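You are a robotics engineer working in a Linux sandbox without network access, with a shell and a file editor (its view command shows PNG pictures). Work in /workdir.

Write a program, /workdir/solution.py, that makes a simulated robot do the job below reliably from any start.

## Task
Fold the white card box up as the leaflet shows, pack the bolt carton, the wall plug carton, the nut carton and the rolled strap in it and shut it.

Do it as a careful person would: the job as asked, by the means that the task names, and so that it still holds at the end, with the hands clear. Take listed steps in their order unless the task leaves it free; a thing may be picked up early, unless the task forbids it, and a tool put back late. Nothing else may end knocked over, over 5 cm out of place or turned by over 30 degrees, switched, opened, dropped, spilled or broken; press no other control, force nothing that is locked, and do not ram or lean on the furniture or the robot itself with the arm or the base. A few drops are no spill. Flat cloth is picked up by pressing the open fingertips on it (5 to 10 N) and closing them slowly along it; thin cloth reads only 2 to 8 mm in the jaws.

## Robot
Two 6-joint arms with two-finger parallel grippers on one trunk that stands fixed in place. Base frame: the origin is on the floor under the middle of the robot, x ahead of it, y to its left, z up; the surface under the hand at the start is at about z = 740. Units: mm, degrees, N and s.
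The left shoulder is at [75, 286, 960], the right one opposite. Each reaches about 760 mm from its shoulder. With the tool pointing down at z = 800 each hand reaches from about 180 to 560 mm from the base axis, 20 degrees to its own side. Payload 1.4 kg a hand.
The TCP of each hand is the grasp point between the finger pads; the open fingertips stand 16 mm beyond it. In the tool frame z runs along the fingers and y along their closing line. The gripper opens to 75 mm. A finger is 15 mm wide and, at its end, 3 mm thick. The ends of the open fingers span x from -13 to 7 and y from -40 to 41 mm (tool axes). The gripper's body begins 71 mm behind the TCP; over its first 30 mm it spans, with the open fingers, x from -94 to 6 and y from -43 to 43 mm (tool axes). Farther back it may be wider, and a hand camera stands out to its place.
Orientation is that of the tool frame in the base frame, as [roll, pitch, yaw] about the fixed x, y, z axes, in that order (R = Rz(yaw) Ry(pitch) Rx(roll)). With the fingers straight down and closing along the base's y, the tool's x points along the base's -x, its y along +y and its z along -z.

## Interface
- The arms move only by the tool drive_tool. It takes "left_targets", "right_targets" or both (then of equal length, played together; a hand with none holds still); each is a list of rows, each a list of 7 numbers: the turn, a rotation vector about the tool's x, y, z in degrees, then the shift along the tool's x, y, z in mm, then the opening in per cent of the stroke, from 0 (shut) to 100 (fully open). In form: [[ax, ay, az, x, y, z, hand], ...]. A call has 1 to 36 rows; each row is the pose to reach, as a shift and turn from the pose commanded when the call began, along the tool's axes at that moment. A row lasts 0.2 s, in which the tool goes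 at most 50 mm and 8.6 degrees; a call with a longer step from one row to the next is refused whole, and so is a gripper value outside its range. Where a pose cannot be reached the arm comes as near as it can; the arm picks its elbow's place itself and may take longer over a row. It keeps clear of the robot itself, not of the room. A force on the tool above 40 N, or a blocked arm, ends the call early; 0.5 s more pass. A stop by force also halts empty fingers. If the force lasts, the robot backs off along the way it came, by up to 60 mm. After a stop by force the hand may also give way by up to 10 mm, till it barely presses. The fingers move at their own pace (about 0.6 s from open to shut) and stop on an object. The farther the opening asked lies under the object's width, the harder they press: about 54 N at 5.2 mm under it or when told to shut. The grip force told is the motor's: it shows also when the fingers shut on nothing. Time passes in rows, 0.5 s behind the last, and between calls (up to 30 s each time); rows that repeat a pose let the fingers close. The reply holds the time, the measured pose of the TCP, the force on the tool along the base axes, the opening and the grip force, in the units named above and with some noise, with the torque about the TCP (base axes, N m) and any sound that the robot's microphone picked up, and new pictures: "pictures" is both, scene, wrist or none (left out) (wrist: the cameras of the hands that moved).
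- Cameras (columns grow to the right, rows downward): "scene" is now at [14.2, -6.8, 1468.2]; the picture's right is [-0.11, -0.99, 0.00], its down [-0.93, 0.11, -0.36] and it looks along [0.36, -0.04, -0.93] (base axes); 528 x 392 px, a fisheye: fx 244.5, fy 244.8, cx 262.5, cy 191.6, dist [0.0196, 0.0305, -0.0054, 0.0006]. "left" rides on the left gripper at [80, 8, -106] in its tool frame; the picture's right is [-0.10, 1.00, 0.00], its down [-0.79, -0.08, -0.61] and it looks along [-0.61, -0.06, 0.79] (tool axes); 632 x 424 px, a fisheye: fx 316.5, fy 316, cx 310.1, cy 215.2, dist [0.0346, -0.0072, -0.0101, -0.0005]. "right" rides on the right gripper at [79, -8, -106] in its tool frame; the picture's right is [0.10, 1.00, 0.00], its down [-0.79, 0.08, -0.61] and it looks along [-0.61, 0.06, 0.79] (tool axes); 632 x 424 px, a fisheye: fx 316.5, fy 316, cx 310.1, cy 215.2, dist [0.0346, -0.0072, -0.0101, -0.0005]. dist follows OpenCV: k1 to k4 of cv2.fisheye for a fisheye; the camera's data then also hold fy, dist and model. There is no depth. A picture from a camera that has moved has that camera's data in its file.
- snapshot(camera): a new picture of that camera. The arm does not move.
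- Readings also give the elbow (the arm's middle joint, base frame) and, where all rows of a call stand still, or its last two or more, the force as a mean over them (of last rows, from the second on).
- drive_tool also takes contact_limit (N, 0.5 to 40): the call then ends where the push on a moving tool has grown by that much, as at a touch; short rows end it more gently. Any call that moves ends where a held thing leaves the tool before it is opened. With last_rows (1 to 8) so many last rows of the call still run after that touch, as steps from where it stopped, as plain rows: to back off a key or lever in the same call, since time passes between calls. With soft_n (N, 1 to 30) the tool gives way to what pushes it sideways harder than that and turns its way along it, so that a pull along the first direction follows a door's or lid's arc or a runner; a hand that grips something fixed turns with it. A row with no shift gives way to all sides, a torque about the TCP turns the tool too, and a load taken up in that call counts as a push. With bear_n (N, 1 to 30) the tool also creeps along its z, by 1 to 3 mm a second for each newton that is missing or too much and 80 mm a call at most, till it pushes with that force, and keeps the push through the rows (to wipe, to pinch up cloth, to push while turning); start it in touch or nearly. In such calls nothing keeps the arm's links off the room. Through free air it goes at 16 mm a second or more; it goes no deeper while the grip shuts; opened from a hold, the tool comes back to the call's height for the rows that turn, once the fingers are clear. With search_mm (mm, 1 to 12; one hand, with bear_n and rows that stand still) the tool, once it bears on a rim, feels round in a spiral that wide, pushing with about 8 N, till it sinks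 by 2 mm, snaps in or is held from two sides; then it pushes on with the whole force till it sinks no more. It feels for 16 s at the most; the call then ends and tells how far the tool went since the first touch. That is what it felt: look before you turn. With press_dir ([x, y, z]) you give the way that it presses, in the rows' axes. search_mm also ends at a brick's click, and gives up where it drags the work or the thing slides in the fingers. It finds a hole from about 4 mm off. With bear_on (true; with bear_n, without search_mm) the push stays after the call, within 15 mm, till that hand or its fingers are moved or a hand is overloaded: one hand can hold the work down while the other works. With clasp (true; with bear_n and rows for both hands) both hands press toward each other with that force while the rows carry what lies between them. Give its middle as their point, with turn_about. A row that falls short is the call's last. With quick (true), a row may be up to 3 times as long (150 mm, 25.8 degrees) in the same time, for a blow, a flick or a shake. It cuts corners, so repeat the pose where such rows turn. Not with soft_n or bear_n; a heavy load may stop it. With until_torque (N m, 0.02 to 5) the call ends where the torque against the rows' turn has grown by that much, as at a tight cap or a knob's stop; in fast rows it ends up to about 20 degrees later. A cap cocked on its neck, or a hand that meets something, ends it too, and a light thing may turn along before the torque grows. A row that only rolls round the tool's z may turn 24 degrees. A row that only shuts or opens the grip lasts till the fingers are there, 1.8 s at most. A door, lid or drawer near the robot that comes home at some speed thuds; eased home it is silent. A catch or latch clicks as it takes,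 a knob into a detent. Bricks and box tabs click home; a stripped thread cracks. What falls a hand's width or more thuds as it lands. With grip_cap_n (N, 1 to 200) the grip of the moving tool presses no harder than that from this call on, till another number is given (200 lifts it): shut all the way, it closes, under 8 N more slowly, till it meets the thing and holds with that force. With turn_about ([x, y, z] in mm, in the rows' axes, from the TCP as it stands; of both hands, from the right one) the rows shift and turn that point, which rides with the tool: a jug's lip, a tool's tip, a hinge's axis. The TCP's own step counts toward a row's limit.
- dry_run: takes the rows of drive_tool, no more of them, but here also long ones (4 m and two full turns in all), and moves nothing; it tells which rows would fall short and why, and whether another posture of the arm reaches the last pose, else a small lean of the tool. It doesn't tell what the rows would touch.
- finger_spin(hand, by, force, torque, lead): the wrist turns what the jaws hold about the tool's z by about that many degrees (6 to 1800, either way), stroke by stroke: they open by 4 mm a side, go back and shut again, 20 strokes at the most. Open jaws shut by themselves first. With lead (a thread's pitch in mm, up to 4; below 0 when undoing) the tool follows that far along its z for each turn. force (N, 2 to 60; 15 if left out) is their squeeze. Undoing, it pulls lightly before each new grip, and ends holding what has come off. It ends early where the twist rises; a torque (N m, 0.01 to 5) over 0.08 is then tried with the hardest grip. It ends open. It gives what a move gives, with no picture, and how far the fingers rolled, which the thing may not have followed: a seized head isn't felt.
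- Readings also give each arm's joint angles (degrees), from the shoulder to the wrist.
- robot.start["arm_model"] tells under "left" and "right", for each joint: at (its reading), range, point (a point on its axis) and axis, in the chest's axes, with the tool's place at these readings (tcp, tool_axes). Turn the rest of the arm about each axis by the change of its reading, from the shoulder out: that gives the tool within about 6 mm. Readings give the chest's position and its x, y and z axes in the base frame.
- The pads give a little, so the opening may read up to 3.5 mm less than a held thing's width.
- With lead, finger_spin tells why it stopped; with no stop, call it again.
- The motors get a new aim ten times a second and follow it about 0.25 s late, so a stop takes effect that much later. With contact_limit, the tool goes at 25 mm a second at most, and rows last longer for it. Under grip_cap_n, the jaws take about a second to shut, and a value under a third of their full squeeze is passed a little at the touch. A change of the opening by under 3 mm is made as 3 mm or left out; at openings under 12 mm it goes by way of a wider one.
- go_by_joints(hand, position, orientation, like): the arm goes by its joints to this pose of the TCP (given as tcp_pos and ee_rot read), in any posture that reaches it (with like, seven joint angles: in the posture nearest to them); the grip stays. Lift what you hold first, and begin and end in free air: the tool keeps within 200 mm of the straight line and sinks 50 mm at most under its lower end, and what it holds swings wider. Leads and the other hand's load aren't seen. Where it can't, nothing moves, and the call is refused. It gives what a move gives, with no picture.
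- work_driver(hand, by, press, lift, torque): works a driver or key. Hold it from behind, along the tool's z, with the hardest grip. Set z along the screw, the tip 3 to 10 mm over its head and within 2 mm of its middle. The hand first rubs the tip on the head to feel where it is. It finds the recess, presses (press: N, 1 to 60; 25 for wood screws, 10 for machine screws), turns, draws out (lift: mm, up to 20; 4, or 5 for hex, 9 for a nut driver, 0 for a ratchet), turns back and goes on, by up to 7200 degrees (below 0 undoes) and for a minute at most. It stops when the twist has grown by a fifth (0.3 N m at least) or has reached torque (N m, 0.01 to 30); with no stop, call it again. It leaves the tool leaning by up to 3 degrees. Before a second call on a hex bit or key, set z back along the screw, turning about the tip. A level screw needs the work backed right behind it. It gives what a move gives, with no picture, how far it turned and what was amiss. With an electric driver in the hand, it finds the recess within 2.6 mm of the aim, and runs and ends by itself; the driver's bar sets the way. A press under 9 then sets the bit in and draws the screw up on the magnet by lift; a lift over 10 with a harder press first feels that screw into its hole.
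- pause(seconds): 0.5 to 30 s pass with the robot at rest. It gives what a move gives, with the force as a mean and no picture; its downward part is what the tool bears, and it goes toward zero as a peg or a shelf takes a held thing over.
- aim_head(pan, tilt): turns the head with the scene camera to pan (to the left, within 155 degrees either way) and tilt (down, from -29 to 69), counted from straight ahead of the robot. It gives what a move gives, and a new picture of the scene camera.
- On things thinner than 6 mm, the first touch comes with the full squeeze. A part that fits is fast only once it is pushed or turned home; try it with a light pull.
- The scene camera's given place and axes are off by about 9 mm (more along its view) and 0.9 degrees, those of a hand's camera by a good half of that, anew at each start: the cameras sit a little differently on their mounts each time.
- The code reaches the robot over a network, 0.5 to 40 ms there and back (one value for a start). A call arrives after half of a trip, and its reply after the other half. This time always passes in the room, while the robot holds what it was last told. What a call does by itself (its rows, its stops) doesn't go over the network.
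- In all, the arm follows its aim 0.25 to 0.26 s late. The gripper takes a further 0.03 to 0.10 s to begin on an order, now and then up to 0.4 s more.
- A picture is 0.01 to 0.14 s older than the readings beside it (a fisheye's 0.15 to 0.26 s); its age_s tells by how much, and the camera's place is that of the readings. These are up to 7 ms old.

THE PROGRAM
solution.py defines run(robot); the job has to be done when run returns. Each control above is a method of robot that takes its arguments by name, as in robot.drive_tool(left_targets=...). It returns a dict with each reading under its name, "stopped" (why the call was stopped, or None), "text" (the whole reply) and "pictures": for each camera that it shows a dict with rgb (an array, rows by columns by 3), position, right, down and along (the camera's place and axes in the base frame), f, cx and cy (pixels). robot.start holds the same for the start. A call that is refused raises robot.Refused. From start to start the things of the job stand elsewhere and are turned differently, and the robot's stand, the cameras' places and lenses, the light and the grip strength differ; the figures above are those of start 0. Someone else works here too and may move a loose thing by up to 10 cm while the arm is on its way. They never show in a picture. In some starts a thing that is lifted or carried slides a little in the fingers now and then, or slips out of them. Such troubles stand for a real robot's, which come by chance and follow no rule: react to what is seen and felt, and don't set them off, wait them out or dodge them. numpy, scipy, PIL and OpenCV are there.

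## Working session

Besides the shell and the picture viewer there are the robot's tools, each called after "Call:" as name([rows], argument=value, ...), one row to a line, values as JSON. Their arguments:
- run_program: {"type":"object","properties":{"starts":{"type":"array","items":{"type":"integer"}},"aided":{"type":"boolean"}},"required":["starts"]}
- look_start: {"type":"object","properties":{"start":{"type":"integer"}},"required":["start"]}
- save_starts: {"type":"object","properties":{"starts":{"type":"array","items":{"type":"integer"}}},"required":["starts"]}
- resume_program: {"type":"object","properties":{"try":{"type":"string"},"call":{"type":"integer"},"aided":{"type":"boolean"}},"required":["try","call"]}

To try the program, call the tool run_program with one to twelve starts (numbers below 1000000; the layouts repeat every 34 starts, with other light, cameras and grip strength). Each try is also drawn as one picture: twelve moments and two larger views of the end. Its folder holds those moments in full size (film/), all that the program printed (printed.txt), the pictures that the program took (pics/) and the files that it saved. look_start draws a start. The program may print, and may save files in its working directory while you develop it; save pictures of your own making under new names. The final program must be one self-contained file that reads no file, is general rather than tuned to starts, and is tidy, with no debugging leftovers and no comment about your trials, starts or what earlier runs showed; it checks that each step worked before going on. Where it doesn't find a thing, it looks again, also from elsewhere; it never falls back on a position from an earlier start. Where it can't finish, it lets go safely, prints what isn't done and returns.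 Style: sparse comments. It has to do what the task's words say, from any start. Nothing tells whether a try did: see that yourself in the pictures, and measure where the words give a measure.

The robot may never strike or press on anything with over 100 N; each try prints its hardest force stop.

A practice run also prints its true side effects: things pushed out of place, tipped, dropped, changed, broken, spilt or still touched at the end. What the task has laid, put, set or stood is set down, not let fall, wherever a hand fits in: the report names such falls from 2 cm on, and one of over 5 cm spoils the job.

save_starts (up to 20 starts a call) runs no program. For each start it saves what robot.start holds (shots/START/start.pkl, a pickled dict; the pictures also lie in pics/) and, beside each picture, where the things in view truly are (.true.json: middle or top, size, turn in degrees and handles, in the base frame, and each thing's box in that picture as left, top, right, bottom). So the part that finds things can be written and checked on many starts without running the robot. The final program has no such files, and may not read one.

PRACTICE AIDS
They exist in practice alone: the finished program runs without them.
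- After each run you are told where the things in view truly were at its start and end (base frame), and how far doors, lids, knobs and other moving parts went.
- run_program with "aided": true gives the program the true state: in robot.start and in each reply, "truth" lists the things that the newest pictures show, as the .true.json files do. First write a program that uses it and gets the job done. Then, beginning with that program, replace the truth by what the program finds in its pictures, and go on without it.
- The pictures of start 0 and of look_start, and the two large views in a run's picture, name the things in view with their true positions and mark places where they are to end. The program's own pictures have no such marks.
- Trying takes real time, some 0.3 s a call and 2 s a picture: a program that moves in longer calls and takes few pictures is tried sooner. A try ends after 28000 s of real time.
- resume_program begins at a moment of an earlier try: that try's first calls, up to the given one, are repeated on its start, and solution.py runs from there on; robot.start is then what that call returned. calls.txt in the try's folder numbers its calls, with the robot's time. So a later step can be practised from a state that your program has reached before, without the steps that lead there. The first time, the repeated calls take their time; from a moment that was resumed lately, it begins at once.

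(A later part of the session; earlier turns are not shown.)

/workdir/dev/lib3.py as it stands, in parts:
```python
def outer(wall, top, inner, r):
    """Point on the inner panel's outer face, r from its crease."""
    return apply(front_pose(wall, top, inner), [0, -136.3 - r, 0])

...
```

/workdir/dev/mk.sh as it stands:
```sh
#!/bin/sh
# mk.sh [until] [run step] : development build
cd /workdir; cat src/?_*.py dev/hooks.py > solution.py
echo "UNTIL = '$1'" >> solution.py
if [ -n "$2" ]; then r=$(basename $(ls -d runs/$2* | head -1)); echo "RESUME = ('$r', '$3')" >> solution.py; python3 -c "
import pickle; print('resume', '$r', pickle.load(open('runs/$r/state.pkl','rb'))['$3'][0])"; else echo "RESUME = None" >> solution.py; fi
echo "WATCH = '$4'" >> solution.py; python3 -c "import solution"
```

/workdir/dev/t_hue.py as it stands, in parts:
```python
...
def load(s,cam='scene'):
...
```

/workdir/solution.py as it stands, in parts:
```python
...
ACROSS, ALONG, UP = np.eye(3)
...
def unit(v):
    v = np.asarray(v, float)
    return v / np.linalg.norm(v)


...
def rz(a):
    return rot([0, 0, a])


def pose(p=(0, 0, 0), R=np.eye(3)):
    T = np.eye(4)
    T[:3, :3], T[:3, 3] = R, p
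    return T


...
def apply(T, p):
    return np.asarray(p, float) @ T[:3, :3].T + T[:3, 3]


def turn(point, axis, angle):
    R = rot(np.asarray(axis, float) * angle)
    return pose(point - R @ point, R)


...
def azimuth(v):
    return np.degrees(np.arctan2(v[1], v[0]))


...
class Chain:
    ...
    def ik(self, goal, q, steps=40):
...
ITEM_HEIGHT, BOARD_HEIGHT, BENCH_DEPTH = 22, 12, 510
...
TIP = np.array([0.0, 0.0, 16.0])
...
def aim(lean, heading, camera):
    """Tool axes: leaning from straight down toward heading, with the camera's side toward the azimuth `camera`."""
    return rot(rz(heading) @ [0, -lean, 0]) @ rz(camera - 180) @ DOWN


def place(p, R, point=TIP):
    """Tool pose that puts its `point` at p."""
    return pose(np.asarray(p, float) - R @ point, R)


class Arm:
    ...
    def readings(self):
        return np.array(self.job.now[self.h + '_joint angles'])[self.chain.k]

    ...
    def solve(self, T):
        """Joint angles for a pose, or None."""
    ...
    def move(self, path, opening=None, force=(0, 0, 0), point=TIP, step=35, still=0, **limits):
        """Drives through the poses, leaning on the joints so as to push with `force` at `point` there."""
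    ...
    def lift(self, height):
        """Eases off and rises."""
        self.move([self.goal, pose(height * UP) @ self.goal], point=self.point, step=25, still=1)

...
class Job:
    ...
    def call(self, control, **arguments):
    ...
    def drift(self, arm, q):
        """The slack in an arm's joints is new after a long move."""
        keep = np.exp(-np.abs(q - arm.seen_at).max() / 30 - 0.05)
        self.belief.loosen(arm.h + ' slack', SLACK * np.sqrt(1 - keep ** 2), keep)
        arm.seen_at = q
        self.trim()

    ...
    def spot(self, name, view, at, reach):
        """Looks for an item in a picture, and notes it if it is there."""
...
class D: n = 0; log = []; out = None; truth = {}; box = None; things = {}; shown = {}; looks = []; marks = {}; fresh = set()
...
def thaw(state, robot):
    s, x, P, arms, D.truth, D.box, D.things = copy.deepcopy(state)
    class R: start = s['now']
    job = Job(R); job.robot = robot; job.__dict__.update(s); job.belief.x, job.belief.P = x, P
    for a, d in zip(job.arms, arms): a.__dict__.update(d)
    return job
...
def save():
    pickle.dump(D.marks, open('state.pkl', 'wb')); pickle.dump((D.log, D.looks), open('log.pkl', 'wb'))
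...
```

```bash
cd /workdir; cat > dev/exp24.py <<'E'

def run(robot):
    D.out = open('notes.txt', 'w'); D.log = []; D.looks = []
    L, K = pickle.load(open('/workdir/runs/124_start700/log.pkl', 'rb'))
    job = thaw([k for k in K if k['n'] < 415][-1]['after'], robot); D.n = 415
    l = next(l for l in L if l['n'] == 415)
    job.now.update(l['now']); job.carried = None
    arm = job.right
    arm.cmd, arm.opening, arm.push = l['cmd']['right'], 0, np.zeros(3)
    job.drift(arm, arm.joints)
    arm.aimed = arm.chain.ik(l['want']['right'], arm.joints)[0]
    T, T1 = (next(l for l in L if l['n'] == n)['want']['right'] for n in (416, 417))
    way = (T1 - T)[:3, 3]; ahead = unit(way)
    def show():
        r = job.call('snapshot', camera='right')
        print(D.n, apply(arm.tool, TIP).round(1), apply(arm.goal, TIP).round(1), arm.force, arm.readings.round(1), [(t['centre'], t['tilt'], t['yaw']) for t in r['truth'] if 'strap' in t['name']])
    arm.move([pose(20 * UP) @ T, T, T, T], force=np.outer([0, 0.1, 0.5, 1], -8 * UP), step=8); show()
    for t in np.arange(1, 9) / 16:
        arm.move(pose(t * way) @ T, force=4 * ahead - 8 * UP, step=14); show()
    save()
E
sh dev/mk.sh; cat dev/exp24.py >> solution.py; python3 -c "import solution"
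```

```text
(no output)
```

Call:
resume_program(try="124_start700", call=415, aided=true)

```text
start 700: the program ran to its end; ended at 871 s after 18 calls; force stops 0; side effects: goods board is still touched; picture: runs/125_start700/film.png
truly, at the start (base frame, mm): white card box middle [447.0, 210.0, 741.0], turned -4.0 degrees; bolt carton middle [502.0, -140.0, 763.0], turned 87.0 degrees; white card box inside top [447.0, 212.0, 743.0], turned -4.0 degrees; wall plug carton middle [576.0, -125.0, 763.0], turned 87.0 degrees; nut carton middle [645.0, -179.0, 763.0], turned 87.0 degrees; rolled strap middle [710.0, -108.0, 763.0], turned 87.0 degrees; wax tin middle [420.0, -315.0, 761.0], turned -90.0 degrees; white card box left front ear middle [312.0, 117.0, 741.0], turned to -0.0 degrees (shut 90.0, open 0.0); white card box left side middle [319.0, 219.0, 741.0], turned to -0.0 degrees (shut 90.0, open 0.0); white card box front wall middle [440.0, 107.0, 741.0], turned to -0.0 degrees (shut 90.0, open 0.0); white card box wall top middle [438.0, 78.0, 741.0], turned to -0.0 degrees (shut 90.0, open 0.0); white card box inner wall middle [436.0, 48.0, 741.0], turned to -0.0 degrees (shut 90.0, open 0.0); wax pad middle [380.0, -388.0, 750.0], turned -90.0 degrees; white card box left back ear middle [326.0, 321.0, 741.0], turned to 0.0 degrees (shut 90.0, open 0.0); fittings board middle [607.0, -147.0, 746.0], turned 87.0 degrees; white card box back wall middle [454.0, 313.0, 741.0], turned to -0.0 degrees (shut 90.0, open 0.0)
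truly, at the end (base frame, mm): white card box middle [374.0, 87.0, 741.0], turned 37.0 degrees; bolt carton middle [372.0, 52.0, 754.0], turned 36.0 degrees; white card box inside top [373.0, 88.0, 743.0], turned 37.0 degrees; wall plug carton middle [322.0, 83.0, 754.0], turned 37.0 degrees; nut carton middle [373.0, 126.0, 754.0], turned 37.0 degrees; rolled strap middle [642.0, -123.0, 763.0], turned 114.0 degrees; fittings board middle [599.0, -150.0, 746.0], turned 87.0 degrees; wax tin middle [420.0, -315.0, 761.0], turned -90.0 degrees; white card box front wall middle [420.0, 26.0, 768.0], turned to 89.5 degrees (shut 90.0, open 0.0); white card box wall top middle [418.0, 28.0, 795.0], turned to 86.6 degrees (shut 90.0, open 0.0); white card box inner wall middle [416.0, 31.0, 769.0], turned to 92.7 degrees (shut 90.0, open 0.0); duster middle [620.0, -396.0, 762.0], its own corners [[696.0, -474.0, 741.0], [727.0, -362.0, 743.0], [573.0, -338.0, 741.0], [548.0, -529.0, 741.0]], 28% lying open; white card box right lid wing middle [363.0, 265.0, 840.0], turned to 85.5 degrees (shut 90.0, open 0.0); white card box lid flap middle [256.0, 243.0, 905.0], turned to 57.8 degrees (shut 90.0, open 0.0); wax pad middle [380.0, -388.0, 750.0], turned -90.0 degrees; white card box lid middle [275.0, 218.0, 826.0], turned to 25.9 degrees (shut 90.0, open 0.0)
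truly, parts that move: white card box left front ear turns from 90 (shut) to 0 (open) degrees: -0 at the start, -0 to 89.6 on the way, 89.6 at the end; white card box left side turns from 90 (shut) to 0 (open) degrees: -0 at the start, -0 to 89.1 on the way, 89 at the end; white card box front wall turns from 90 (shut) to 0 (open) degrees: -0 at the start, -0 to 89.6 on the way, 89.5 at the end; white card box wall top turns from 90 (shut) to 0 (open) degrees: -0 at the start, -0 to 87.5 on the way, 86.6 at the end; white card box inner wall turns from 90 (shut) to 0 (open) degrees: -0 at the start, -0 to 93.1 on the way, 92.7 at the end; white card box left back ear turns from 90 (shut) to 0 (open) degrees: 0 at the start, 0 to 88.5 on the way, 88.4 at the end; white card box back wall turns from 90 (shut) to 0 (open) degrees: -0 at the start, -0 to 29.4 on the way, 29.3 at the end; white card box lid flap turns from 90 (shut) to 0 (open) degrees: 57.8 at the start, 57.8 to 57.8 on the way, 57.8 at the end
417 [ 706.9 -100.   771.7] [ 706.3 -101.7  774.5] [0.  1.1 8.2] [12.9 68.4 61.2  3.1 86.9 89.4] [([710.0, -108.0, 763.0], 0, 87.0)]
419 [ 695.  -105.4  773.5] [ 693.8 -106.6  774.5] [2.1 1.  7.4] [12.3 64.8 68.7 -1.  86.3 89.1] [([709.0, -108.0, 763.0], 0, 87.0)]
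421 [ 680.5 -109.5  773.5] [ 681.2 -111.5  774.5] [0.6 1.3 8.2] [12.1 61.7 74.9 -3.7 85.9 88.8] [([704.0, -109.0, 770.0], 19, 88.0)]
423 [ 655.  -118.6  754.5] [ 668.7 -116.4  774.5] [3.1 0.4 1.2] [11.8 59.8 80.5 -3.3 86.  87.7] [([660.0, -116.0, 778.0], 130, 115.0)]
425 [ 641.3 -123.9  754.3] [ 656.1 -121.2  774.5] [3.5 0.9 0.7] [11.6 57.2 85.8 -5.7 86.1 87.4] [([652.0, -119.0, 775.0], 145, 112.0)]
427 [ 629.1 -129.2  754.8] [ 643.6 -126.1  774.5] [3.  0.5 1.7] [11.3 54.9 90.5 -8.  86.  87.2] [([647.0, -121.0, 770.0], 163, 113.0)]
429 [ 616.  -134.6  754.6] [ 631.1 -131.   774.5] [3.2 1.7 0.4] [ 11.   52.7  95.  -10.   85.9  86.9] [([644.0, -122.0, 763.0], 180, 114.0)]
431 [ 602.6 -139.6  754.3] [ 618.5 -135.8  774.5] [2.9 1.  2. ] [ 10.7  50.6  99.6 -12.4  85.7  86.7] [([643.0, -122.0, 763.0], 180, 114.0)]
433 [ 589.5 -144.6  754.1] [ 606.  -140.7  774.5] [3.6 1.3 0.8] [ 10.4  48.6 103.8 -14.4  85.6  86.4] [([642.0, -123.0, 763.0], 180, 114.0)]
```

```bash
cd /workdir; cat > dev/exp24.py <<'E'

def run(robot):
    D.out = open('notes.txt', 'w'); D.log = []; D.looks = []
    L, K = pickle.load(open(f'/workdir/runs/{XRUN}/log.pkl', 'rb'))
    job = thaw([k for k in K if k['n'] < XN][-1]['after'], robot); D.n = XN
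    l = next(l for l in L if l['n'] == XN)
    job.now.update(l['now']); job.carried = None
    arm = job.right
    arm.cmd, arm.opening, arm.push = l['cmd']['right'], 0, np.zeros(3)
    job.drift(arm, arm.joints)
    arm.aimed = arm.chain.ik(l['want']['right'], arm.joints)[0]
    T, T1 = (next(l for l in L if l['n'] == n)['want']['right'] for n in (XN + 1, XN + 2))
    way = (T1 - T)[:3, 3]; ahead = unit(way)
    T = pose(-XOUT * ahead) @ T @ turn(TIP, UP, XROLL)
    def show():
        r = job.call('snapshot', camera='right')
        print(D.n, apply(arm.tool, TIP).round(1), apply(arm.goal, TIP).round(1), arm.force, arm.readings.round(1), [(t['centre'], t['tilt'], t['yaw']) for t in r['truth'] if 'strap' in t['name']])
    arm.move([pose(20 * UP) @ T, T, T, T], force=np.outer([0, 0.1, 0.5, 1], -XF * UP), step=8); show()
    for t in np.arange(1, 6) / 16:
        arm.move(pose(t * way) @ T, force=XF / 2 * ahead - XF * UP, step=14); show()
    save()
E
sh dev/mk.sh; cat dev/exp24.py >> solution.py; echo "XRUN, XN, XOUT, XF, XROLL = '117_start700', 350, -8, 8, 0" >> solution.py; python3 -c "import solution"; python3 dev/pv.py 125_start700 417r 419r 421r 423r
```

```text
(no output)
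```

Call:
resume_program(try="117_start700", call=350, aided=true)

```text
start 700: the program ran to its end; ended at 778 s after 12 calls; force stops 0; side effects: goods board is still touched; picture: runs/126_start700/film.png
truly, at the start (base frame, mm): white card box middle [447.0, 210.0, 741.0], turned -4.0 degrees; bolt carton middle [502.0, -140.0, 763.0], turned 87.0 degrees; white card box inside top [447.0, 212.0, 743.0], turned -4.0 degrees; wall plug carton middle [576.0, -125.0, 763.0], turned 87.0 degrees; nut carton middle [645.0, -179.0, 763.0], turned 87.0 degrees; rolled strap middle [710.0, -108.0, 763.0], turned 87.0 degrees; wax tin middle [420.0, -315.0, 761.0], turned -90.0 degrees; white card box left front ear middle [312.0, 117.0, 741.0], turned to -0.0 degrees (shut 90.0, open 0.0); white card box left side middle [319.0, 219.0, 741.0], turned to -0.0 degrees (shut 90.0, open 0.0); white card box front wall middle [440.0, 107.0, 741.0], turned to -0.0 degrees (shut 90.0, open 0.0); white card box wall top middle [438.0, 78.0, 741.0], turned to -0.0 degrees (shut 90.0, open 0.0); white card box inner wall middle [436.0, 48.0, 741.0], turned to -0.0 degrees (shut 90.0, open 0.0); wax pad middle [380.0, -388.0, 750.0], turned -90.0 degrees; white card box left back ear middle [326.0, 321.0, 741.0], turned to 0.0 degrees (shut 90.0, open 0.0); fittings board middle [607.0, -147.0, 746.0], turned 87.0 degrees; white card box back wall middle [454.0, 313.0, 741.0], turned to -0.0 degrees (shut 90.0, open 0.0)
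truly, at the end (base frame, mm): white card box middle [374.0, 86.0, 741.0], turned 37.0 degrees; bolt carton middle [373.0, 51.0, 754.0], turned 38.0 degrees; white card box inside top [373.0, 88.0, 743.0], turned 37.0 degrees; wall plug carton middle [324.0, 86.0, 754.0], turned 35.0 degrees; nut carton middle [377.0, 124.0, 754.0], turned 35.0 degrees; rolled strap middle [708.0, -110.0, 763.0], turned 87.0 degrees; fittings board middle [603.0, -148.0, 746.0], turned 87.0 degrees; white card box front wall middle [420.0, 25.0, 768.0], turned to 89.5 degrees (shut 90.0, open 0.0); white card box wall top middle [418.0, 28.0, 795.0], turned to 86.6 degrees (shut 90.0, open 0.0); white card box inner wall middle [416.0, 31.0, 769.0], turned to 92.7 degrees (shut 90.0, open 0.0); duster middle [620.0, -396.0, 762.0], its own corners [[696.0, -474.0, 741.0], [727.0, -362.0, 743.0], [573.0, -338.0, 741.0], [548.0, -529.0, 741.0]], 28% lying open; wax tin middle [420.0, -315.0, 761.0], turned -90.0 degrees; white card box right lid wing middle [363.0, 265.0, 840.0], turned to 85.5 degrees (shut 90.0, open 0.0); white card box lid flap middle [256.0, 243.0, 905.0], turned to 57.8 degrees (shut 90.0, open 0.0); white card box lid middle [275.0, 217.0, 826.0], turned to 25.9 degrees (shut 90.0, open 0.0); white card box right side middle [455.0, 148.0, 768.0], turned to 89.1 degrees (shut 90.0, open 0.0)
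truly, parts that move: white card box left front ear turns from 90 (shut) to 0 (open) degrees: -0 at the start, -0 to 89.6 on the way, 89.6 at the end; white card box left side turns from 90 (shut) to 0 (open) degrees: -0 at the start, -0 to 89.1 on the way, 89.1 at the end; white card box front wall turns from 90 (shut) to 0 (open) degrees: -0 at the start, -0 to 89.6 on the way, 89.5 at the end; white card box wall top turns from 90 (shut) to 0 (open) degrees: -0 at the start, -0 to 87.5 on the way, 86.6 at the end; white card box inner wall turns from 90 (shut) to 0 (open) degrees: -0 at the start, -0 to 93.1 on the way, 92.7 at the end; white card box left back ear turns from 90 (shut) to 0 (open) degrees: 0 at the start, 0 to 88.5 on the way, 88.4 at the end; white card box back wall turns from 90 (shut) to 0 (open) degrees: -0 at the start, -0 to 29.4 on the way, 29.3 at the end; white card box lid flap turns from 90 (shut) to 0 (open) degrees: 57.8 at the start, 57.8 to 57.8 on the way, 57.8 at the end
352 [709.4 -99.1 773.9] [ 707.1 -101.1  774.5] [-0.5  1.   8.5] [12.9 68.3 62.1  1.1 86.9 89.7] [([710.0, -108.0, 763.0], 0, 87.0)]
354 [ 696.4 -104.8  774.2] [ 694.6 -106.1  774.5] [2.2 1.  7.4] [12.3 64.9 68.9 -1.8 86.3 89. ] [([709.0, -108.0, 763.0], 0, 87.0)]
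356 [ 683.4 -109.2  774.8] [ 682.  -111.1  774.5] [1.6 1.4 7.7] [12.  62.  74.8 -4.7 85.7 88.6] [([707.0, -109.0, 767.0], 10, 87.0)]
358 [ 656.2 -118.3  755. ] [ 669.5 -116.1  774.5] [3.5 0.6 0.4] [11.7 59.9 80.8 -4.2 85.7 87.5] [([711.0, -109.0, 763.0], 0, 87.0)]
360 [ 643.5 -124.5  755.1] [ 656.9 -121.1  774.5] [2.7 0.9 1.4] [11.4 57.4 85.8 -6.4 85.8 87.2] [([709.0, -110.0, 763.0], 0, 87.0)]
362 [ 630.4 -128.9  754.9] [ 644.3 -126.1  774.5] [3.2 0.4 1.9] [11.2 55.1 90.8 -9.1 85.7 87. ] [([708.0, -110.0, 763.0], 0, 87.0)]
```

View /workdir/pics/m.png

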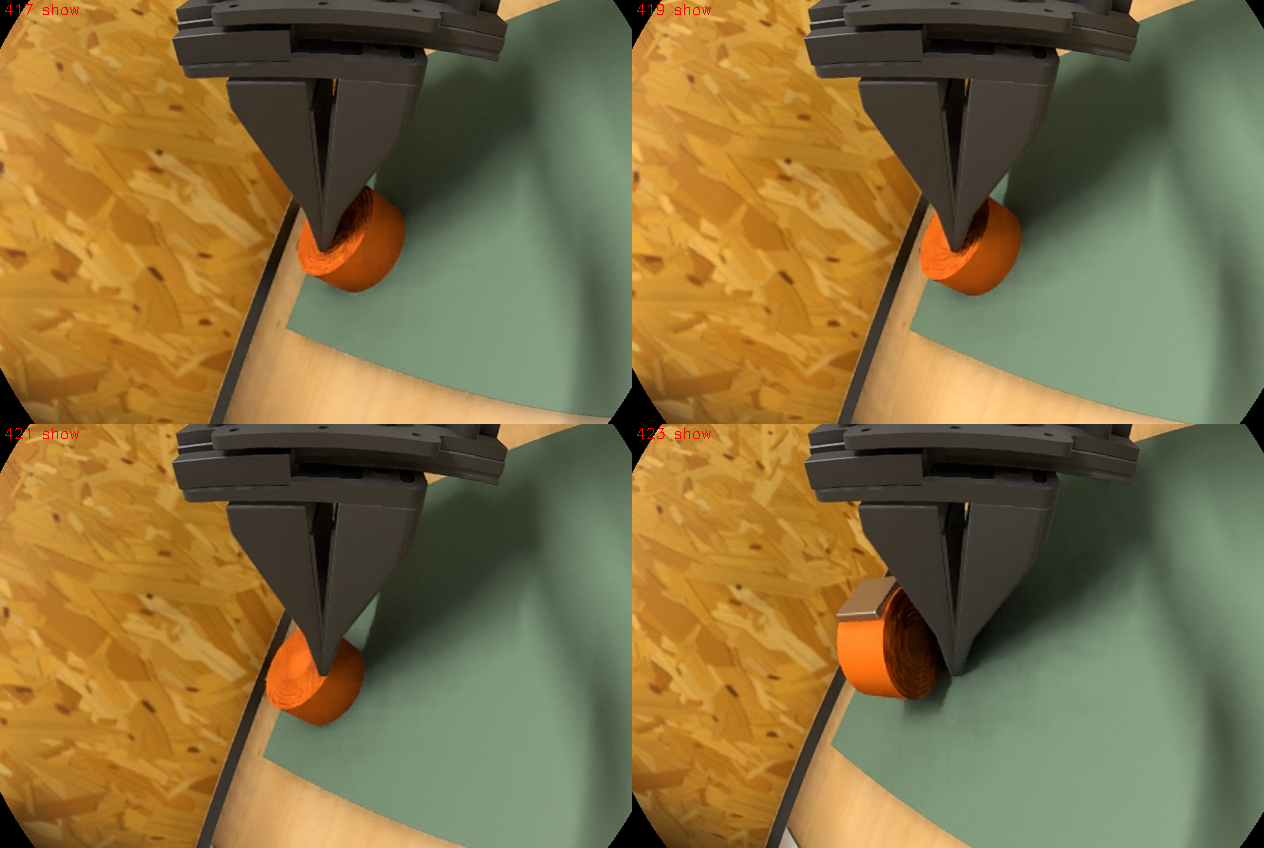

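```bash
cd /workdir; cat > dev/exp24.py <<'E'

def run(robot):
    D.out = open('notes.txt', 'w'); D.log = []; D.looks = []
    L, K = pickle.load(open(f'/workdir/runs/{XRUN}/log.pkl', 'rb'))
    job = thaw([k for k in K if k['n'] < XN][-1]['after'], robot); D.n = XN
    l = next(l for l in L if l['n'] == XN)
    job.now.update(l['now']); job.carried = None
    arm = job.right
    arm.cmd, arm.opening, arm.push = l['cmd']['right'], 0, np.zeros(3)
    job.drift(arm, arm.joints)
    arm.aimed = arm.chain.ik(l['want']['right'], arm.joints)[0]
    name = 'rolled strap'; job.items[name] = pose([696, -104, 752.5])
    def show(tag):
        view = job.view('right'); t = D.things[name]
        print(tag, D.n, (apply(arm.tool, TIP) - apply(arm.goal, TIP)).round(1), arm.force, t['centre'], t['tilt'], t['yaw'])
        return view
    for lean, out, side, length in XS:
        job.spot(name, show('before'), job.items[name][:3, 3], 130)
        p = job.items[name][:3, 3] + ITEM_HEIGHT * UP
        heading = azimuth((p - arm.chain.point[0])[:2]); ahead = rz(heading) @ -ACROSS
        T = place(p - out * ahead + side * np.cross(UP, ahead) - XDROP(out) * UP, aim(lean, heading, heading + 90))
        print('trial', lean, out, side, p.round())
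        arm.move([pose(25 * UP) @ T, T, T, T], force=np.outer([0, 0.1, 0.5, 1], XPUSH(ahead)), step=8); show('  down')
        arm.move([T, pose(length * ahead) @ T], force=4 * ahead - 8 * UP, step=14, still=1); show('  pulled')
        arm.move(arm.goal, force=-6 * UP)
        job.items[name] = pose(length * ahead) @ job.items[name]
        arm.lift(45)
    show('end')
    save()
E
sh dev/mk.sh; cat dev/exp24.py >> solution.py; cat >> solution.py <<'E'
XRUN, XN = '117_start700', 350
XS = [(46, 28, 0, 40), (44, 34, 0, 40), (40, 28, 6, 40), (35, 24, 0, 40), (28, 28, 0, 30), (22, 28, -5, 30)]
XDROP = lambda out: 0
XPUSH = lambda ahead: 3 * ahead - 8 * UP
E
python3 -c "import solution"
```

```text
(no output)
```

Call:
resume_program(try="117_start700", call=350, aided=true)

```text
start 700: the program ran to its end; ended at 810 s after 43 calls; force stops 0; side effects: none; picture: runs/127_start700/film.png
truly, at the start (base frame, mm): white card box middle [447.0, 210.0, 741.0], turned -4.0 degrees; bolt carton middle [502.0, -140.0, 763.0], turned 87.0 degrees; white card box inside top [447.0, 212.0, 743.0], turned -4.0 degrees; wall plug carton middle [576.0, -125.0, 763.0], turned 87.0 degrees; nut carton middle [645.0, -179.0, 763.0], turned 87.0 degrees; rolled strap middle [710.0, -108.0, 763.0], turned 87.0 degrees; wax tin middle [420.0, -315.0, 761.0], turned -90.0 degrees; white card box left front ear middle [312.0, 117.0, 741.0], turned to -0.0 degrees (shut 90.0, open 0.0); white card box left side middle [319.0, 219.0, 741.0], turned to -0.0 degrees (shut 90.0, open 0.0); white card box front wall middle [440.0, 107.0, 741.0], turned to -0.0 degrees (shut 90.0, open 0.0); white card box wall top middle [438.0, 78.0, 741.0], turned to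 -0.0 degrees (shut 90.0, open 0.0); white card box inner wall middle [436.0, 48.0, 741.0], turned to -0.0 degrees (shut 90.0, open 0.0); wax pad middle [380.0, -388.0, 750.0], turned -90.0 degrees; white card box left back ear middle [326.0, 321.0, 741.0], turned to 0.0 degrees (shut 90.0, open 0.0); fittings board middle [607.0, -147.0, 746.0], turned 87.0 degrees; white card box back wall middle [454.0, 313.0, 741.0], turned to -0.0 degrees (shut 90.0, open 0.0)
truly, at the end (base frame, mm): white card box middle [374.0, 86.0, 741.0], turned 37.0 degrees; bolt carton middle [373.0, 51.0, 754.0], turned 38.0 degrees; white card box inside top [373.0, 88.0, 743.0], turned 37.0 degrees; wall plug carton middle [324.0, 86.0, 754.0], turned 35.0 degrees; nut carton middle [377.0, 124.0, 754.0], turned 35.0 degrees; rolled strap middle [517.0, -157.0, 763.0], turned 89.0 degrees; fittings board middle [606.0, -147.0, 746.0], turned 87.0 degrees; white card box wall top middle [418.0, 28.0, 795.0], turned to 86.6 degrees (shut 90.0, open 0.0); wax tin middle [420.0, -315.0, 761.0], turned -90.0 degrees; white card box inner wall middle [416.0, 31.0, 769.0], turned to 92.7 degrees (shut 90.0, open 0.0); duster middle [620.0, -396.0, 762.0], its own corners [[696.0, -474.0, 741.0], [727.0, -362.0, 743.0], [573.0, -338.0, 741.0], [548.0, -529.0, 741.0]], 28% lying open; white card box right lid wing middle [363.0, 265.0, 840.0], turned to 85.5 degrees (shut 90.0, open 0.0); white card box lid flap middle [256.0, 243.0, 905.0], turned to 57.8 degrees (shut 90.0, open 0.0); wax pad middle [380.0, -388.0, 750.0], turned -90.0 degrees; white card box left side middle [292.0, 25.0, 768.0], turned to 89.1 degrees (shut 90.0, open 0.0); white card box right side middle [455.0, 148.0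, 768.0], turned to 89.1 degrees (shut 90.0, open 0.0)
truly, parts that move: white card box left front ear turns from 90 (shut) to 0 (open) degrees: -0 at the start, -0 to -0 on the way, -0 at the end; white card box left side turns from 90 (shut) to 0 (open) degrees: -0 at the start, -0 to 89.1 on the way, 89.1 at the end; white card box front wall turns from 90 (shut) to 0 (open) degrees: -0 at the start, -0 to -0 on the way, -0 at the end; white card box wall top turns from 90 (shut) to 0 (open) degrees: -0 at the start, -0 to 86.6 on the way, 86.6 at the end; white card box inner wall turns from 90 (shut) to 0 (open) degrees: -0 at the start, -0 to 92.7 on the way, 92.7 at the end; white card box left back ear turns from 90 (shut) to 0 (open) degrees: 0 at the start, 0 to 0 on the way, 0 at the end; white card box back wall turns from 90 (shut) to 0 (open) degrees: -0 at the start, -0 to -0 on the way, -0 at the end; white card box right lid wing turns from 90 (shut) to 0 (open) degrees: 85.5 at the start, 85.5 to 85.5 on the way, 85.5 at the end
before 351 [-346.4  227.1    7.2] [1.6 1.2 0. ] [710.0, -108.0, 763.0] 0 87.0
trial 46 28 0 [721. -94. 774.]
  down 353 [ 2.2  0.2 -6.7] [3.2 1.  6.3] [713.0, -107.0, 768.0] 13 87.0
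  pulled 355 [-10.   -2.7 -16.3] [4.1 1.5 4.7] [671.0, -121.0, 768.0] 15 90.0
before 358 [ 0.6 -0.6  0.3] [-0.4  0.1 -1.3] [674.0, -118.0, 763.0] 0 87.0
trial 44 34 0 [ 662. -116.  774.]
  down 360 [ 3.7  2.4 -0.1] [-2.  -0.5 10.2] [678.0, -116.0, 768.0] 14 88.0
  pulled 362 [ 2.1  2.5 -0.1] [4.1 0.7 6.9] [640.0, -126.0, 763.0] 0 87.0
before 365 [-0.1  2.3  2.4] [-0.4  0.5 -0.6] [639.0, -127.0, 763.0] 0 87.0
trial 40 28 6 [ 626. -126.  774.]
  down 367 [-1.2  3.4 -1.2] [-4.9 -2.7 14.4] [642.0, -126.0, 763.0] 1 88.0
  pulled 369 [ 0.3  3.2 -0.7] [4.2 2.2 5.7] [604.0, -135.0, 763.0] 0 88.0
before 372 [0.4 1.7 2.1] [ 1.5  1.4 -1.1] [604.0, -135.0, 763.0] 0 88.0
trial 35 24 0 [ 592. -135.  774.]
  down 374 [ 0.6  0.2 -2.1] [-5.6 -2.4 16.1] [607.0, -134.0, 763.0] 1 88.0
  pulled 376 [ 0.9  1.6 -0.8] [3.3 0.4 5.8] [569.0, -143.0, 763.0] 0 88.0
before 379 [0.8 1.7 1.8] [ 1.3  0.2 -1. ] [568.0, -143.0, 763.0] 0 88.0
trial 28 28 0 [ 556. -143.  774.]
  down 381 [-0.  -0.3 -1.7] [-3.1 -3.  18.7] [569.0, -143.0, 763.0] 1 89.0
  pulled 383 [ 2.3  0.1 -1.2] [3.9 1.  5.4] [543.0, -149.0, 763.0] 0 89.0
before 386 [ 1.9 -0.3  0.6] [ 0.8  0.4 -2.3] [542.0, -150.0, 763.0] 0 89.0
trial 22 28 -5 [ 531. -151.  774.]
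  down 388 [-1.9  0.1 -2.8] [-2.3 -2.  19.1] [543.0, -149.0, 763.0] 1 89.0
  pulled 390 [ 1.5  0.9 -2. ] [2.7 0.7 7.6] [518.0, -156.0, 763.0] 0 89.0
end 393 [0.6 1.2 0.9] [-0.6  0.4 -1.2] [517.0, -157.0, 763.0] 0 89.0
```

```bash
cd /workdir; cat >> solution.py <<'E'
XS = [(36, 16, 0, 30), (40, 16, 0, 30), (30, 12, 0, 30), (20, 12, 0, 30), (42, 19, 0, 20), (46, 19, 0, 20), (36, 19, 0, 20)]
XPUSH = lambda ahead: - 8 * UP
E
python3 -c "import solution"
```

```text
(no output)
```

Call:
resume_program(try="117_start700", call=350, aided=true)

```text
start 700: the program crashed; ended at 772 s after 1 calls; force stops 0; side effects: none; picture: runs/128_start700/film.png
truly, at the start (base frame, mm): white card box middle [447.0, 210.0, 741.0], turned -4.0 degrees; bolt carton middle [502.0, -140.0, 763.0], turned 87.0 degrees; white card box inside top [447.0, 212.0, 743.0], turned -4.0 degrees; wall plug carton middle [576.0, -125.0, 763.0], turned 87.0 degrees; nut carton middle [645.0, -179.0, 763.0], turned 87.0 degrees; rolled strap middle [710.0, -108.0, 763.0], turned 87.0 degrees; wax tin middle [420.0, -315.0, 761.0], turned -90.0 degrees; white card box left front ear middle [312.0, 117.0, 741.0], turned to -0.0 degrees (shut 90.0, open 0.0); white card box left side middle [319.0, 219.0, 741.0], turned to -0.0 degrees (shut 90.0, open 0.0); white card box front wall middle [440.0, 107.0, 741.0], turned to -0.0 degrees (shut 90.0, open 0.0); white card box wall top middle [438.0, 78.0, 741.0], turned to -0.0 degrees (shut 90.0, open 0.0); white card box inner wall middle [436.0, 48.0, 741.0], turned to -0.0 degrees (shut 90.0, open 0.0); wax pad middle [380.0, -388.0, 750.0], turned -90.0 degrees; white card box left back ear middle [326.0,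 321.0, 741.0], turned to 0.0 degrees (shut 90.0, open 0.0); fittings board middle [607.0, -147.0, 746.0], turned 87.0 degrees; white card box back wall middle [454.0, 313.0, 741.0], turned to -0.0 degrees (shut 90.0, open 0.0)
truly, at the end (base frame, mm): white card box middle [374.0, 86.0, 741.0], turned 37.0 degrees; bolt carton middle [373.0, 51.0, 754.0], turned 38.0 degrees; white card box inside top [373.0, 88.0, 743.0], turned 37.0 degrees; wall plug carton middle [324.0, 86.0, 754.0], turned 35.0 degrees; nut carton middle [377.0, 124.0, 754.0], turned 35.0 degrees; rolled strap middle [710.0, -108.0, 763.0], turned 87.0 degrees; fittings board middle [606.0, -147.0, 746.0], turned 87.0 degrees; white card box right lid wing middle [363.0, 265.0, 840.0], turned to 85.5 degrees (shut 90.0, open 0.0); white card box lid flap middle [256.0, 243.0, 905.0], turned to 57.8 degrees (shut 90.0, open 0.0); duster middle [620.0, -396.0, 762.0], its own corners [[696.0, -474.0, 741.0], [727.0, -362.0, 743.0], [573.0, -338.0, 741.0], [548.0, -529.0, 741.0]], 28% lying open; white card box lid middle [275.0, 217.0, 826.0], turned to 25.9 degrees (shut 90.0, open 0.0); white card box wall top middle [418.0, 28.0, 795.0], turned to 86.6 degrees (shut 90.0, open 0.0); white card box inner wall middle [416.0, 31.0, 769.0], turned to 92.7 degrees (shut 90.0, open 0.0); fittings box leaflet middle [725.0, 229.0, 883.0], turned -90.0 degrees; wax tin middle [420.0, -315.0, 761.0], turned -90.0 degrees; white card box right side middle [455.0, 148.0, 768.0], turned to 89.1 degrees (shut 90.0, open 0.0)
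truly, parts that move: white card box left front ear turns from 90 (shut) to 0 (open) degrees: -0 at the start, -0 to -0 on the way, -0 at the end; white card box left side turns from 90 (shut) to 0 (open) degrees: -0 at the start, -0 to -0 on the way, -0 at the end; white card box front wall turns from 90 (shut) to 0 (open) degrees: -0 at the start, -0 to -0 on the way, -0 at the end; white card box wall top turns from 90 (shut) to 0 (open) degrees: -0 at the start, -0 to 86.6 on the way, 86.6 at the end; white card box inner wall turns from 90 (shut) to 0 (open) degrees: -0 at the start, -0 to 92.7 on the way, 92.7 at the end; white card box left back ear turns from 90 (shut) to 0 (open) degrees: 0 at the start, 0 to 0 on the way, 0 at the end; white card box back wall turns from 90 (shut) to 0 (open) degrees: -0 at the start, -0 to -0 on the way, -0 at the end; white card box right lid wing turns from 90 (shut) to 0 (open) degrees: 85.5 at the start, 85.5 to 85.5 on the way, 85.5 at the end
before 351 [-346.4  227.1    7.2] [1.6 1.2 0. ] [710.0, -108.0, 763.0] 0 87.0
trial 36 16 0 [721. -94. 774.]
Traceback (most recent call last):
  File "solution.py", line 2233, in run
    arm.move([pose(25 * UP) @ T, T, T, T], force=np.outer([0, 0.1, 0.5, 1], XPUSH(ahead)), step=8); show('  down')
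    ~~~~~~~~^^^^^^^^^^^^^^^^^^^^^^^^^^^^^^^^^^^^^^^^^^^^^^^^^^^^^^^^^^^^^^^^^^^^^^^^^^^^^^^^^^^^^^
  File "solution.py", line 410, in move
    rows = self.rows(path, openings, forces, point, step)
  File "solution.py", line 2174, in dev_rows
    rows = _rows(arm, *a); worst = np.full(5, 999.); other = arm.other.beads(); q = arm.readings; blocks = arm.job.blocks(); held = [b for n, b in zip([0] * (len(blocks) - len(arm.job.items)) + list(arm.job.items), blocks) if not n or not any(k in where() for k in ('carry', 'pull', 'shut', 'close'))]
  File "solution.py", line 394, in rows
    raise Failed(f'the {self.h} arm cannot reach {T[:3, 3].round()}')
<run_path>.Failed: the right arm cannot reach [722. -95. 816.]
```

```bash
cd /workdir; sed -i "s/    job.now.update(l\['now'\]); job.carried = None/    job.now.update(next(l for l in L if l['n'] == XN - 1)['now']); job.carried = None/" solution.py dev/exp24.py; python3 - <<'E'
import pickle,numpy as np
from solution import *
L, K = pickle.load(open('/workdir/runs/117_start700/log.pkl', 'rb'))
job = thaw(K[-1]['after'], None); arm=job.right
for d in (560,600,630,660,680,700,720,740):
    out=[]
    for lean in (15,20,25,30,35,40,45,50,56):
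        T=place([75+d*np.cos(.28),-286+d*np.sin(.28),774],aim(lean,16,106))
        qs=[arm.solve(pose(h*UP)@T) for h in (0,40,60)]
        out.append('%d:%s'%(lean,'/'.join('%.0f'%q[2] if q is not None else '-' for q in qs)))
    print(d,*out)
E
```

```text
560 15:45/39/34 20:60/56/53 25:71/68/66 30:80/78/76 35:87/86/84 40:94/93/92 45:100/99/98 50:104/104/104 56:108/109/109
600 15:-/-/- 20:23/-/- 25:48/44/40 30:61/59/56 35:71/69/68 40:79/78/77 45:86/85/84 50:91/91/90 56:96/97/96
630 15:-/-/- 20:-/-/- 25:-/-/- 30:40/35/31 35:55/53/51 40:65/64/63 45:73/73/72 50:79/80/79 56:85/86/86
660 15:-/-/- 20:-/-/- 25:-/-/- 30:-/-/- 35:27/18/- 40:47/45/43 45:58/57/56 50:66/66/65 56:73/74/74
680 15:-/-/- 20:-/-/- 25:-/-/- 30:-/-/- 35:-/-/- 40:23/-/- 45:44/43/41 50:55/55/54 56:63/64/64
700 15:-/-/- 20:-/-/- 25:-/-/- 30:-/-/- 35:-/-/- 40:-/-/- 45:-/-/- 50:39/39/38 56:51/53/52
720 15:-/-/- 20:-/-/- 25:-/-/- 30:-/-/- 35:-/-/- 40:-/-/- 45:-/-/- 50:-/-/- 56:33/36/35
740 15:-/-/- 20:-/-/- 25:-/-/- 30:-/-/- 35:-/-/- 40:-/-/- 45:-/-/- 50:-/-/- 56:-/-/-
```

Call:
resume_program(try="117_start700", call=350, aided=true)

```text
start 700: the program ran to its end; ended at 816 s after 50 calls; force stops 0; side effects: none; picture: runs/129_start700/film.png
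truly, at the start (base frame, mm): white card box middle [447.0, 210.0, 741.0], turned -4.0 degrees; bolt carton middle [502.0, -140.0, 763.0], turned 87.0 degrees; white card box inside top [447.0, 212.0, 743.0], turned -4.0 degrees; wall plug carton middle [576.0, -125.0, 763.0], turned 87.0 degrees; nut carton middle [645.0, -179.0, 763.0], turned 87.0 degrees; rolled strap middle [710.0, -108.0, 763.0], turned 87.0 degrees; wax tin middle [420.0, -315.0, 761.0], turned -90.0 degrees; white card box left front ear middle [312.0, 117.0, 741.0], turned to -0.0 degrees (shut 90.0, open 0.0); white card box left side middle [319.0, 219.0, 741.0], turned to -0.0 degrees (shut 90.0, open 0.0); white card box front wall middle [440.0, 107.0, 741.0], turned to -0.0 degrees (shut 90.0, open 0.0); white card box wall top middle [438.0, 78.0, 741.0], turned to -0.0 degrees (shut 90.0, open 0.0); white card box inner wall middle [436.0, 48.0, 741.0], turned to -0.0 degrees (shut 90.0, open 0.0); wax pad middle [380.0, -388.0, 750.0], turned -90.0 degrees; white card box left back ear middle [326.0, 321.0, 741.0], turned to 0.0 degrees (shut 90.0, open 0.0); fittings board middle [607.0, -147.0, 746.0], turned 87.0 degrees; white card box back wall middle [454.0, 313.0, 741.0], turned to -0.0 degrees (shut 90.0, open 0.0)
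truly, at the end (base frame, mm): white card box middle [374.0, 86.0, 741.0], turned 37.0 degrees; bolt carton middle [373.0, 51.0, 754.0], turned 38.0 degrees; white card box inside top [373.0, 88.0, 743.0], turned 37.0 degrees; wall plug carton middle [324.0, 86.0, 754.0], turned 35.0 degrees; nut carton middle [377.0, 124.0, 754.0], turned 35.0 degrees; rolled strap middle [574.0, -141.0, 763.0], turned 89.0 degrees; fittings board middle [607.0, -147.0, 746.0], turned 87.0 degrees; white card box wall top middle [418.0, 28.0, 795.0], turned to 86.6 degrees (shut 90.0, open 0.0); white card box inner wall middle [416.0, 31.0, 769.0], turned to 92.7 degrees (shut 90.0, open 0.0); wax tin middle [420.0, -315.0, 761.0], turned -90.0 degrees; duster middle [620.0, -396.0, 762.0], its own corners [[696.0, -474.0, 741.0], [727.0, -362.0, 743.0], [573.0, -338.0, 741.0], [548.0, -529.0, 741.0]], 28% lying open; white card box right lid wing middle [363.0, 265.0, 840.0], turned to 85.5 degrees (shut 90.0, open 0.0); white card box lid flap middle [256.0, 243.0, 905.0], turned to 57.8 degrees (shut 90.0, open 0.0); white card box right side middle [455.0, 148.0, 768.0], turned to 89.1 degrees (shut 90.0, open 0.0); white card box lid middle [275.0, 217.0, 826.0], turned to 25.9 degrees (shut 90.0, open 0.0); wax pad middle [380.0, -388.0, 750.0], turned -90.0 degrees
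truly, parts that move: white card box left front ear turns from 90 (shut) to 0 (open) degrees: -0 at the start, -0 to -0 on the way, -0 at the end; white card box left side turns from 90 (shut) to 0 (open) degrees: -0 at the start, -0 to 89.1 on the way, 89.1 at the end; white card box front wall turns from 90 (shut) to 0 (open) degrees: -0 at the start, -0 to -0 on the way, -0 at the end; white card box wall top turns from 90 (shut) to 0 (open) degrees: -0 at the start, -0 to 86.6 on the way, 86.6 at the end; white card box inner wall turns from 90 (shut) to 0 (open) degrees: -0 at the start, -0 to 92.7 on the way, 92.7 at the end; white card box left back ear turns from 90 (shut) to 0 (open) degrees: 0 at the start, 0 to 0 on the way, 0 at the end; white card box back wall turns from 90 (shut) to 0 (open) degrees: -0 at the start, -0 to -0 on the way, -0 at the end; white card box right lid wing turns from 90 (shut) to 0 (open) degrees: 85.5 at the start, 85.5 to 85.5 on the way, 85.5 at the end
before 351 [-1.6 -3.  -4.2] [-0.4  0.5  0.2] [710.0, -108.0, 763.0] 0 87.0
trial 36 16 0 [ 697. -106.  774.]
  down 353 [ 5.3  2.  -0.8] [-2.5 -0.7  8.5] [718.0, -105.0, 763.0] 0 87.0
  pulled 355 [ 2.9  0.4 -1. ] [3.1 1.  9.2] [687.0, -114.0, 763.0] 0 87.0
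before 358 [ 0.1 -0.4  0.2] [ 0.9  0.2 -1.3] [685.0, -115.0, 763.0] 0 87.0
trial 40 16 0 [ 672. -114.  774.]
  down 360 [ 1.1  2.  -1.9] [-5.  -1.9 11.9] [690.0, -113.0, 763.0] 0 88.0
  pulled 362 [ 2.4  3.2 -0.1] [5.  0.8 6.9] [661.0, -119.0, 763.0] 0 88.0
before 365 [0.3 1.7 1.9] [ 2.4  1.  -0.5] [659.0, -119.0, 763.0] 0 88.0
trial 30 12 0 [ 648. -119.  774.]
  down 367 [-0.1 -0.  -2.4] [-3.1 -2.6 13.7] [662.0, -118.0, 763.0] 0 88.0
  pulled 369 [ 2.5  1.6 -1.3] [4.4 2.2 7.2] [635.0, -125.0, 763.0] 0 88.0
before 372 [0.9 0.6 2.2] [-0.6  1.  -0.7] [635.0, -126.0, 763.0] 0 88.0
trial 20 12 0 [ 626. -125.  774.]
  down 374 [-0.4  1.1 -3.5] [-2.2 -1.5 16. ] [637.0, -125.0, 763.0] 0 88.0
  pulled 376 [ 2.1  0.3 -2. ] [4.1 0.6 7.4] [609.0, -132.0, 763.0] 0 88.0
before 379 [ 0.8 -0.4 -0.1] [ 0.4  0.  -0.8] [608.0, -133.0, 763.0] 0 88.0
trial 42 19 0 [ 596. -131.  774.]
  down 381 [ 0.4  1.2 -1.2] [-3.  -1.2 11.3] [611.0, -131.0, 763.0] 0 89.0
  pulled 383 [-0.3  1.9 -0.6] [3.6 0.8 5. ] [591.0, -136.0, 763.0] 0 89.0
before 386 [1.4 1.4 1.5] [-0.7  0.1 -1.7] [591.0, -136.0, 763.0] 0 89.0
trial 46 19 0 [ 577. -137.  774.]
  down 388 [ 0.7  0.7 -0.9] [-1.  -0.2  9. ] [592.0, -136.0, 763.0] 0 89.0
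  pulled 390 [-0.1  1.8  0.5] [2.5 0.7 4.8] [589.0, -136.0, 763.0] 0 89.0
before 393 [0.1 2.7 2.2] [ 0.4 -1.1 -2.1] [589.0, -136.0, 763.0] 0 89.0
trial 36 19 0 [ 573. -135.  774.]
  down 395 [ 1.4  1.3 -1.3] [-3.2 -1.7 12.3] [594.0, -135.0, 763.0] 0 89.0
  pulled 397 [ 1.8  0.1 -0.7] [1.9 1.4 6.6] [574.0, -140.0, 763.0] 0 89.0
end 400 [ 1.7 -0.8  1.8] [ 0.5 -0.4 -2.4] [574.0, -141.0, 763.0] 0 89.0
```

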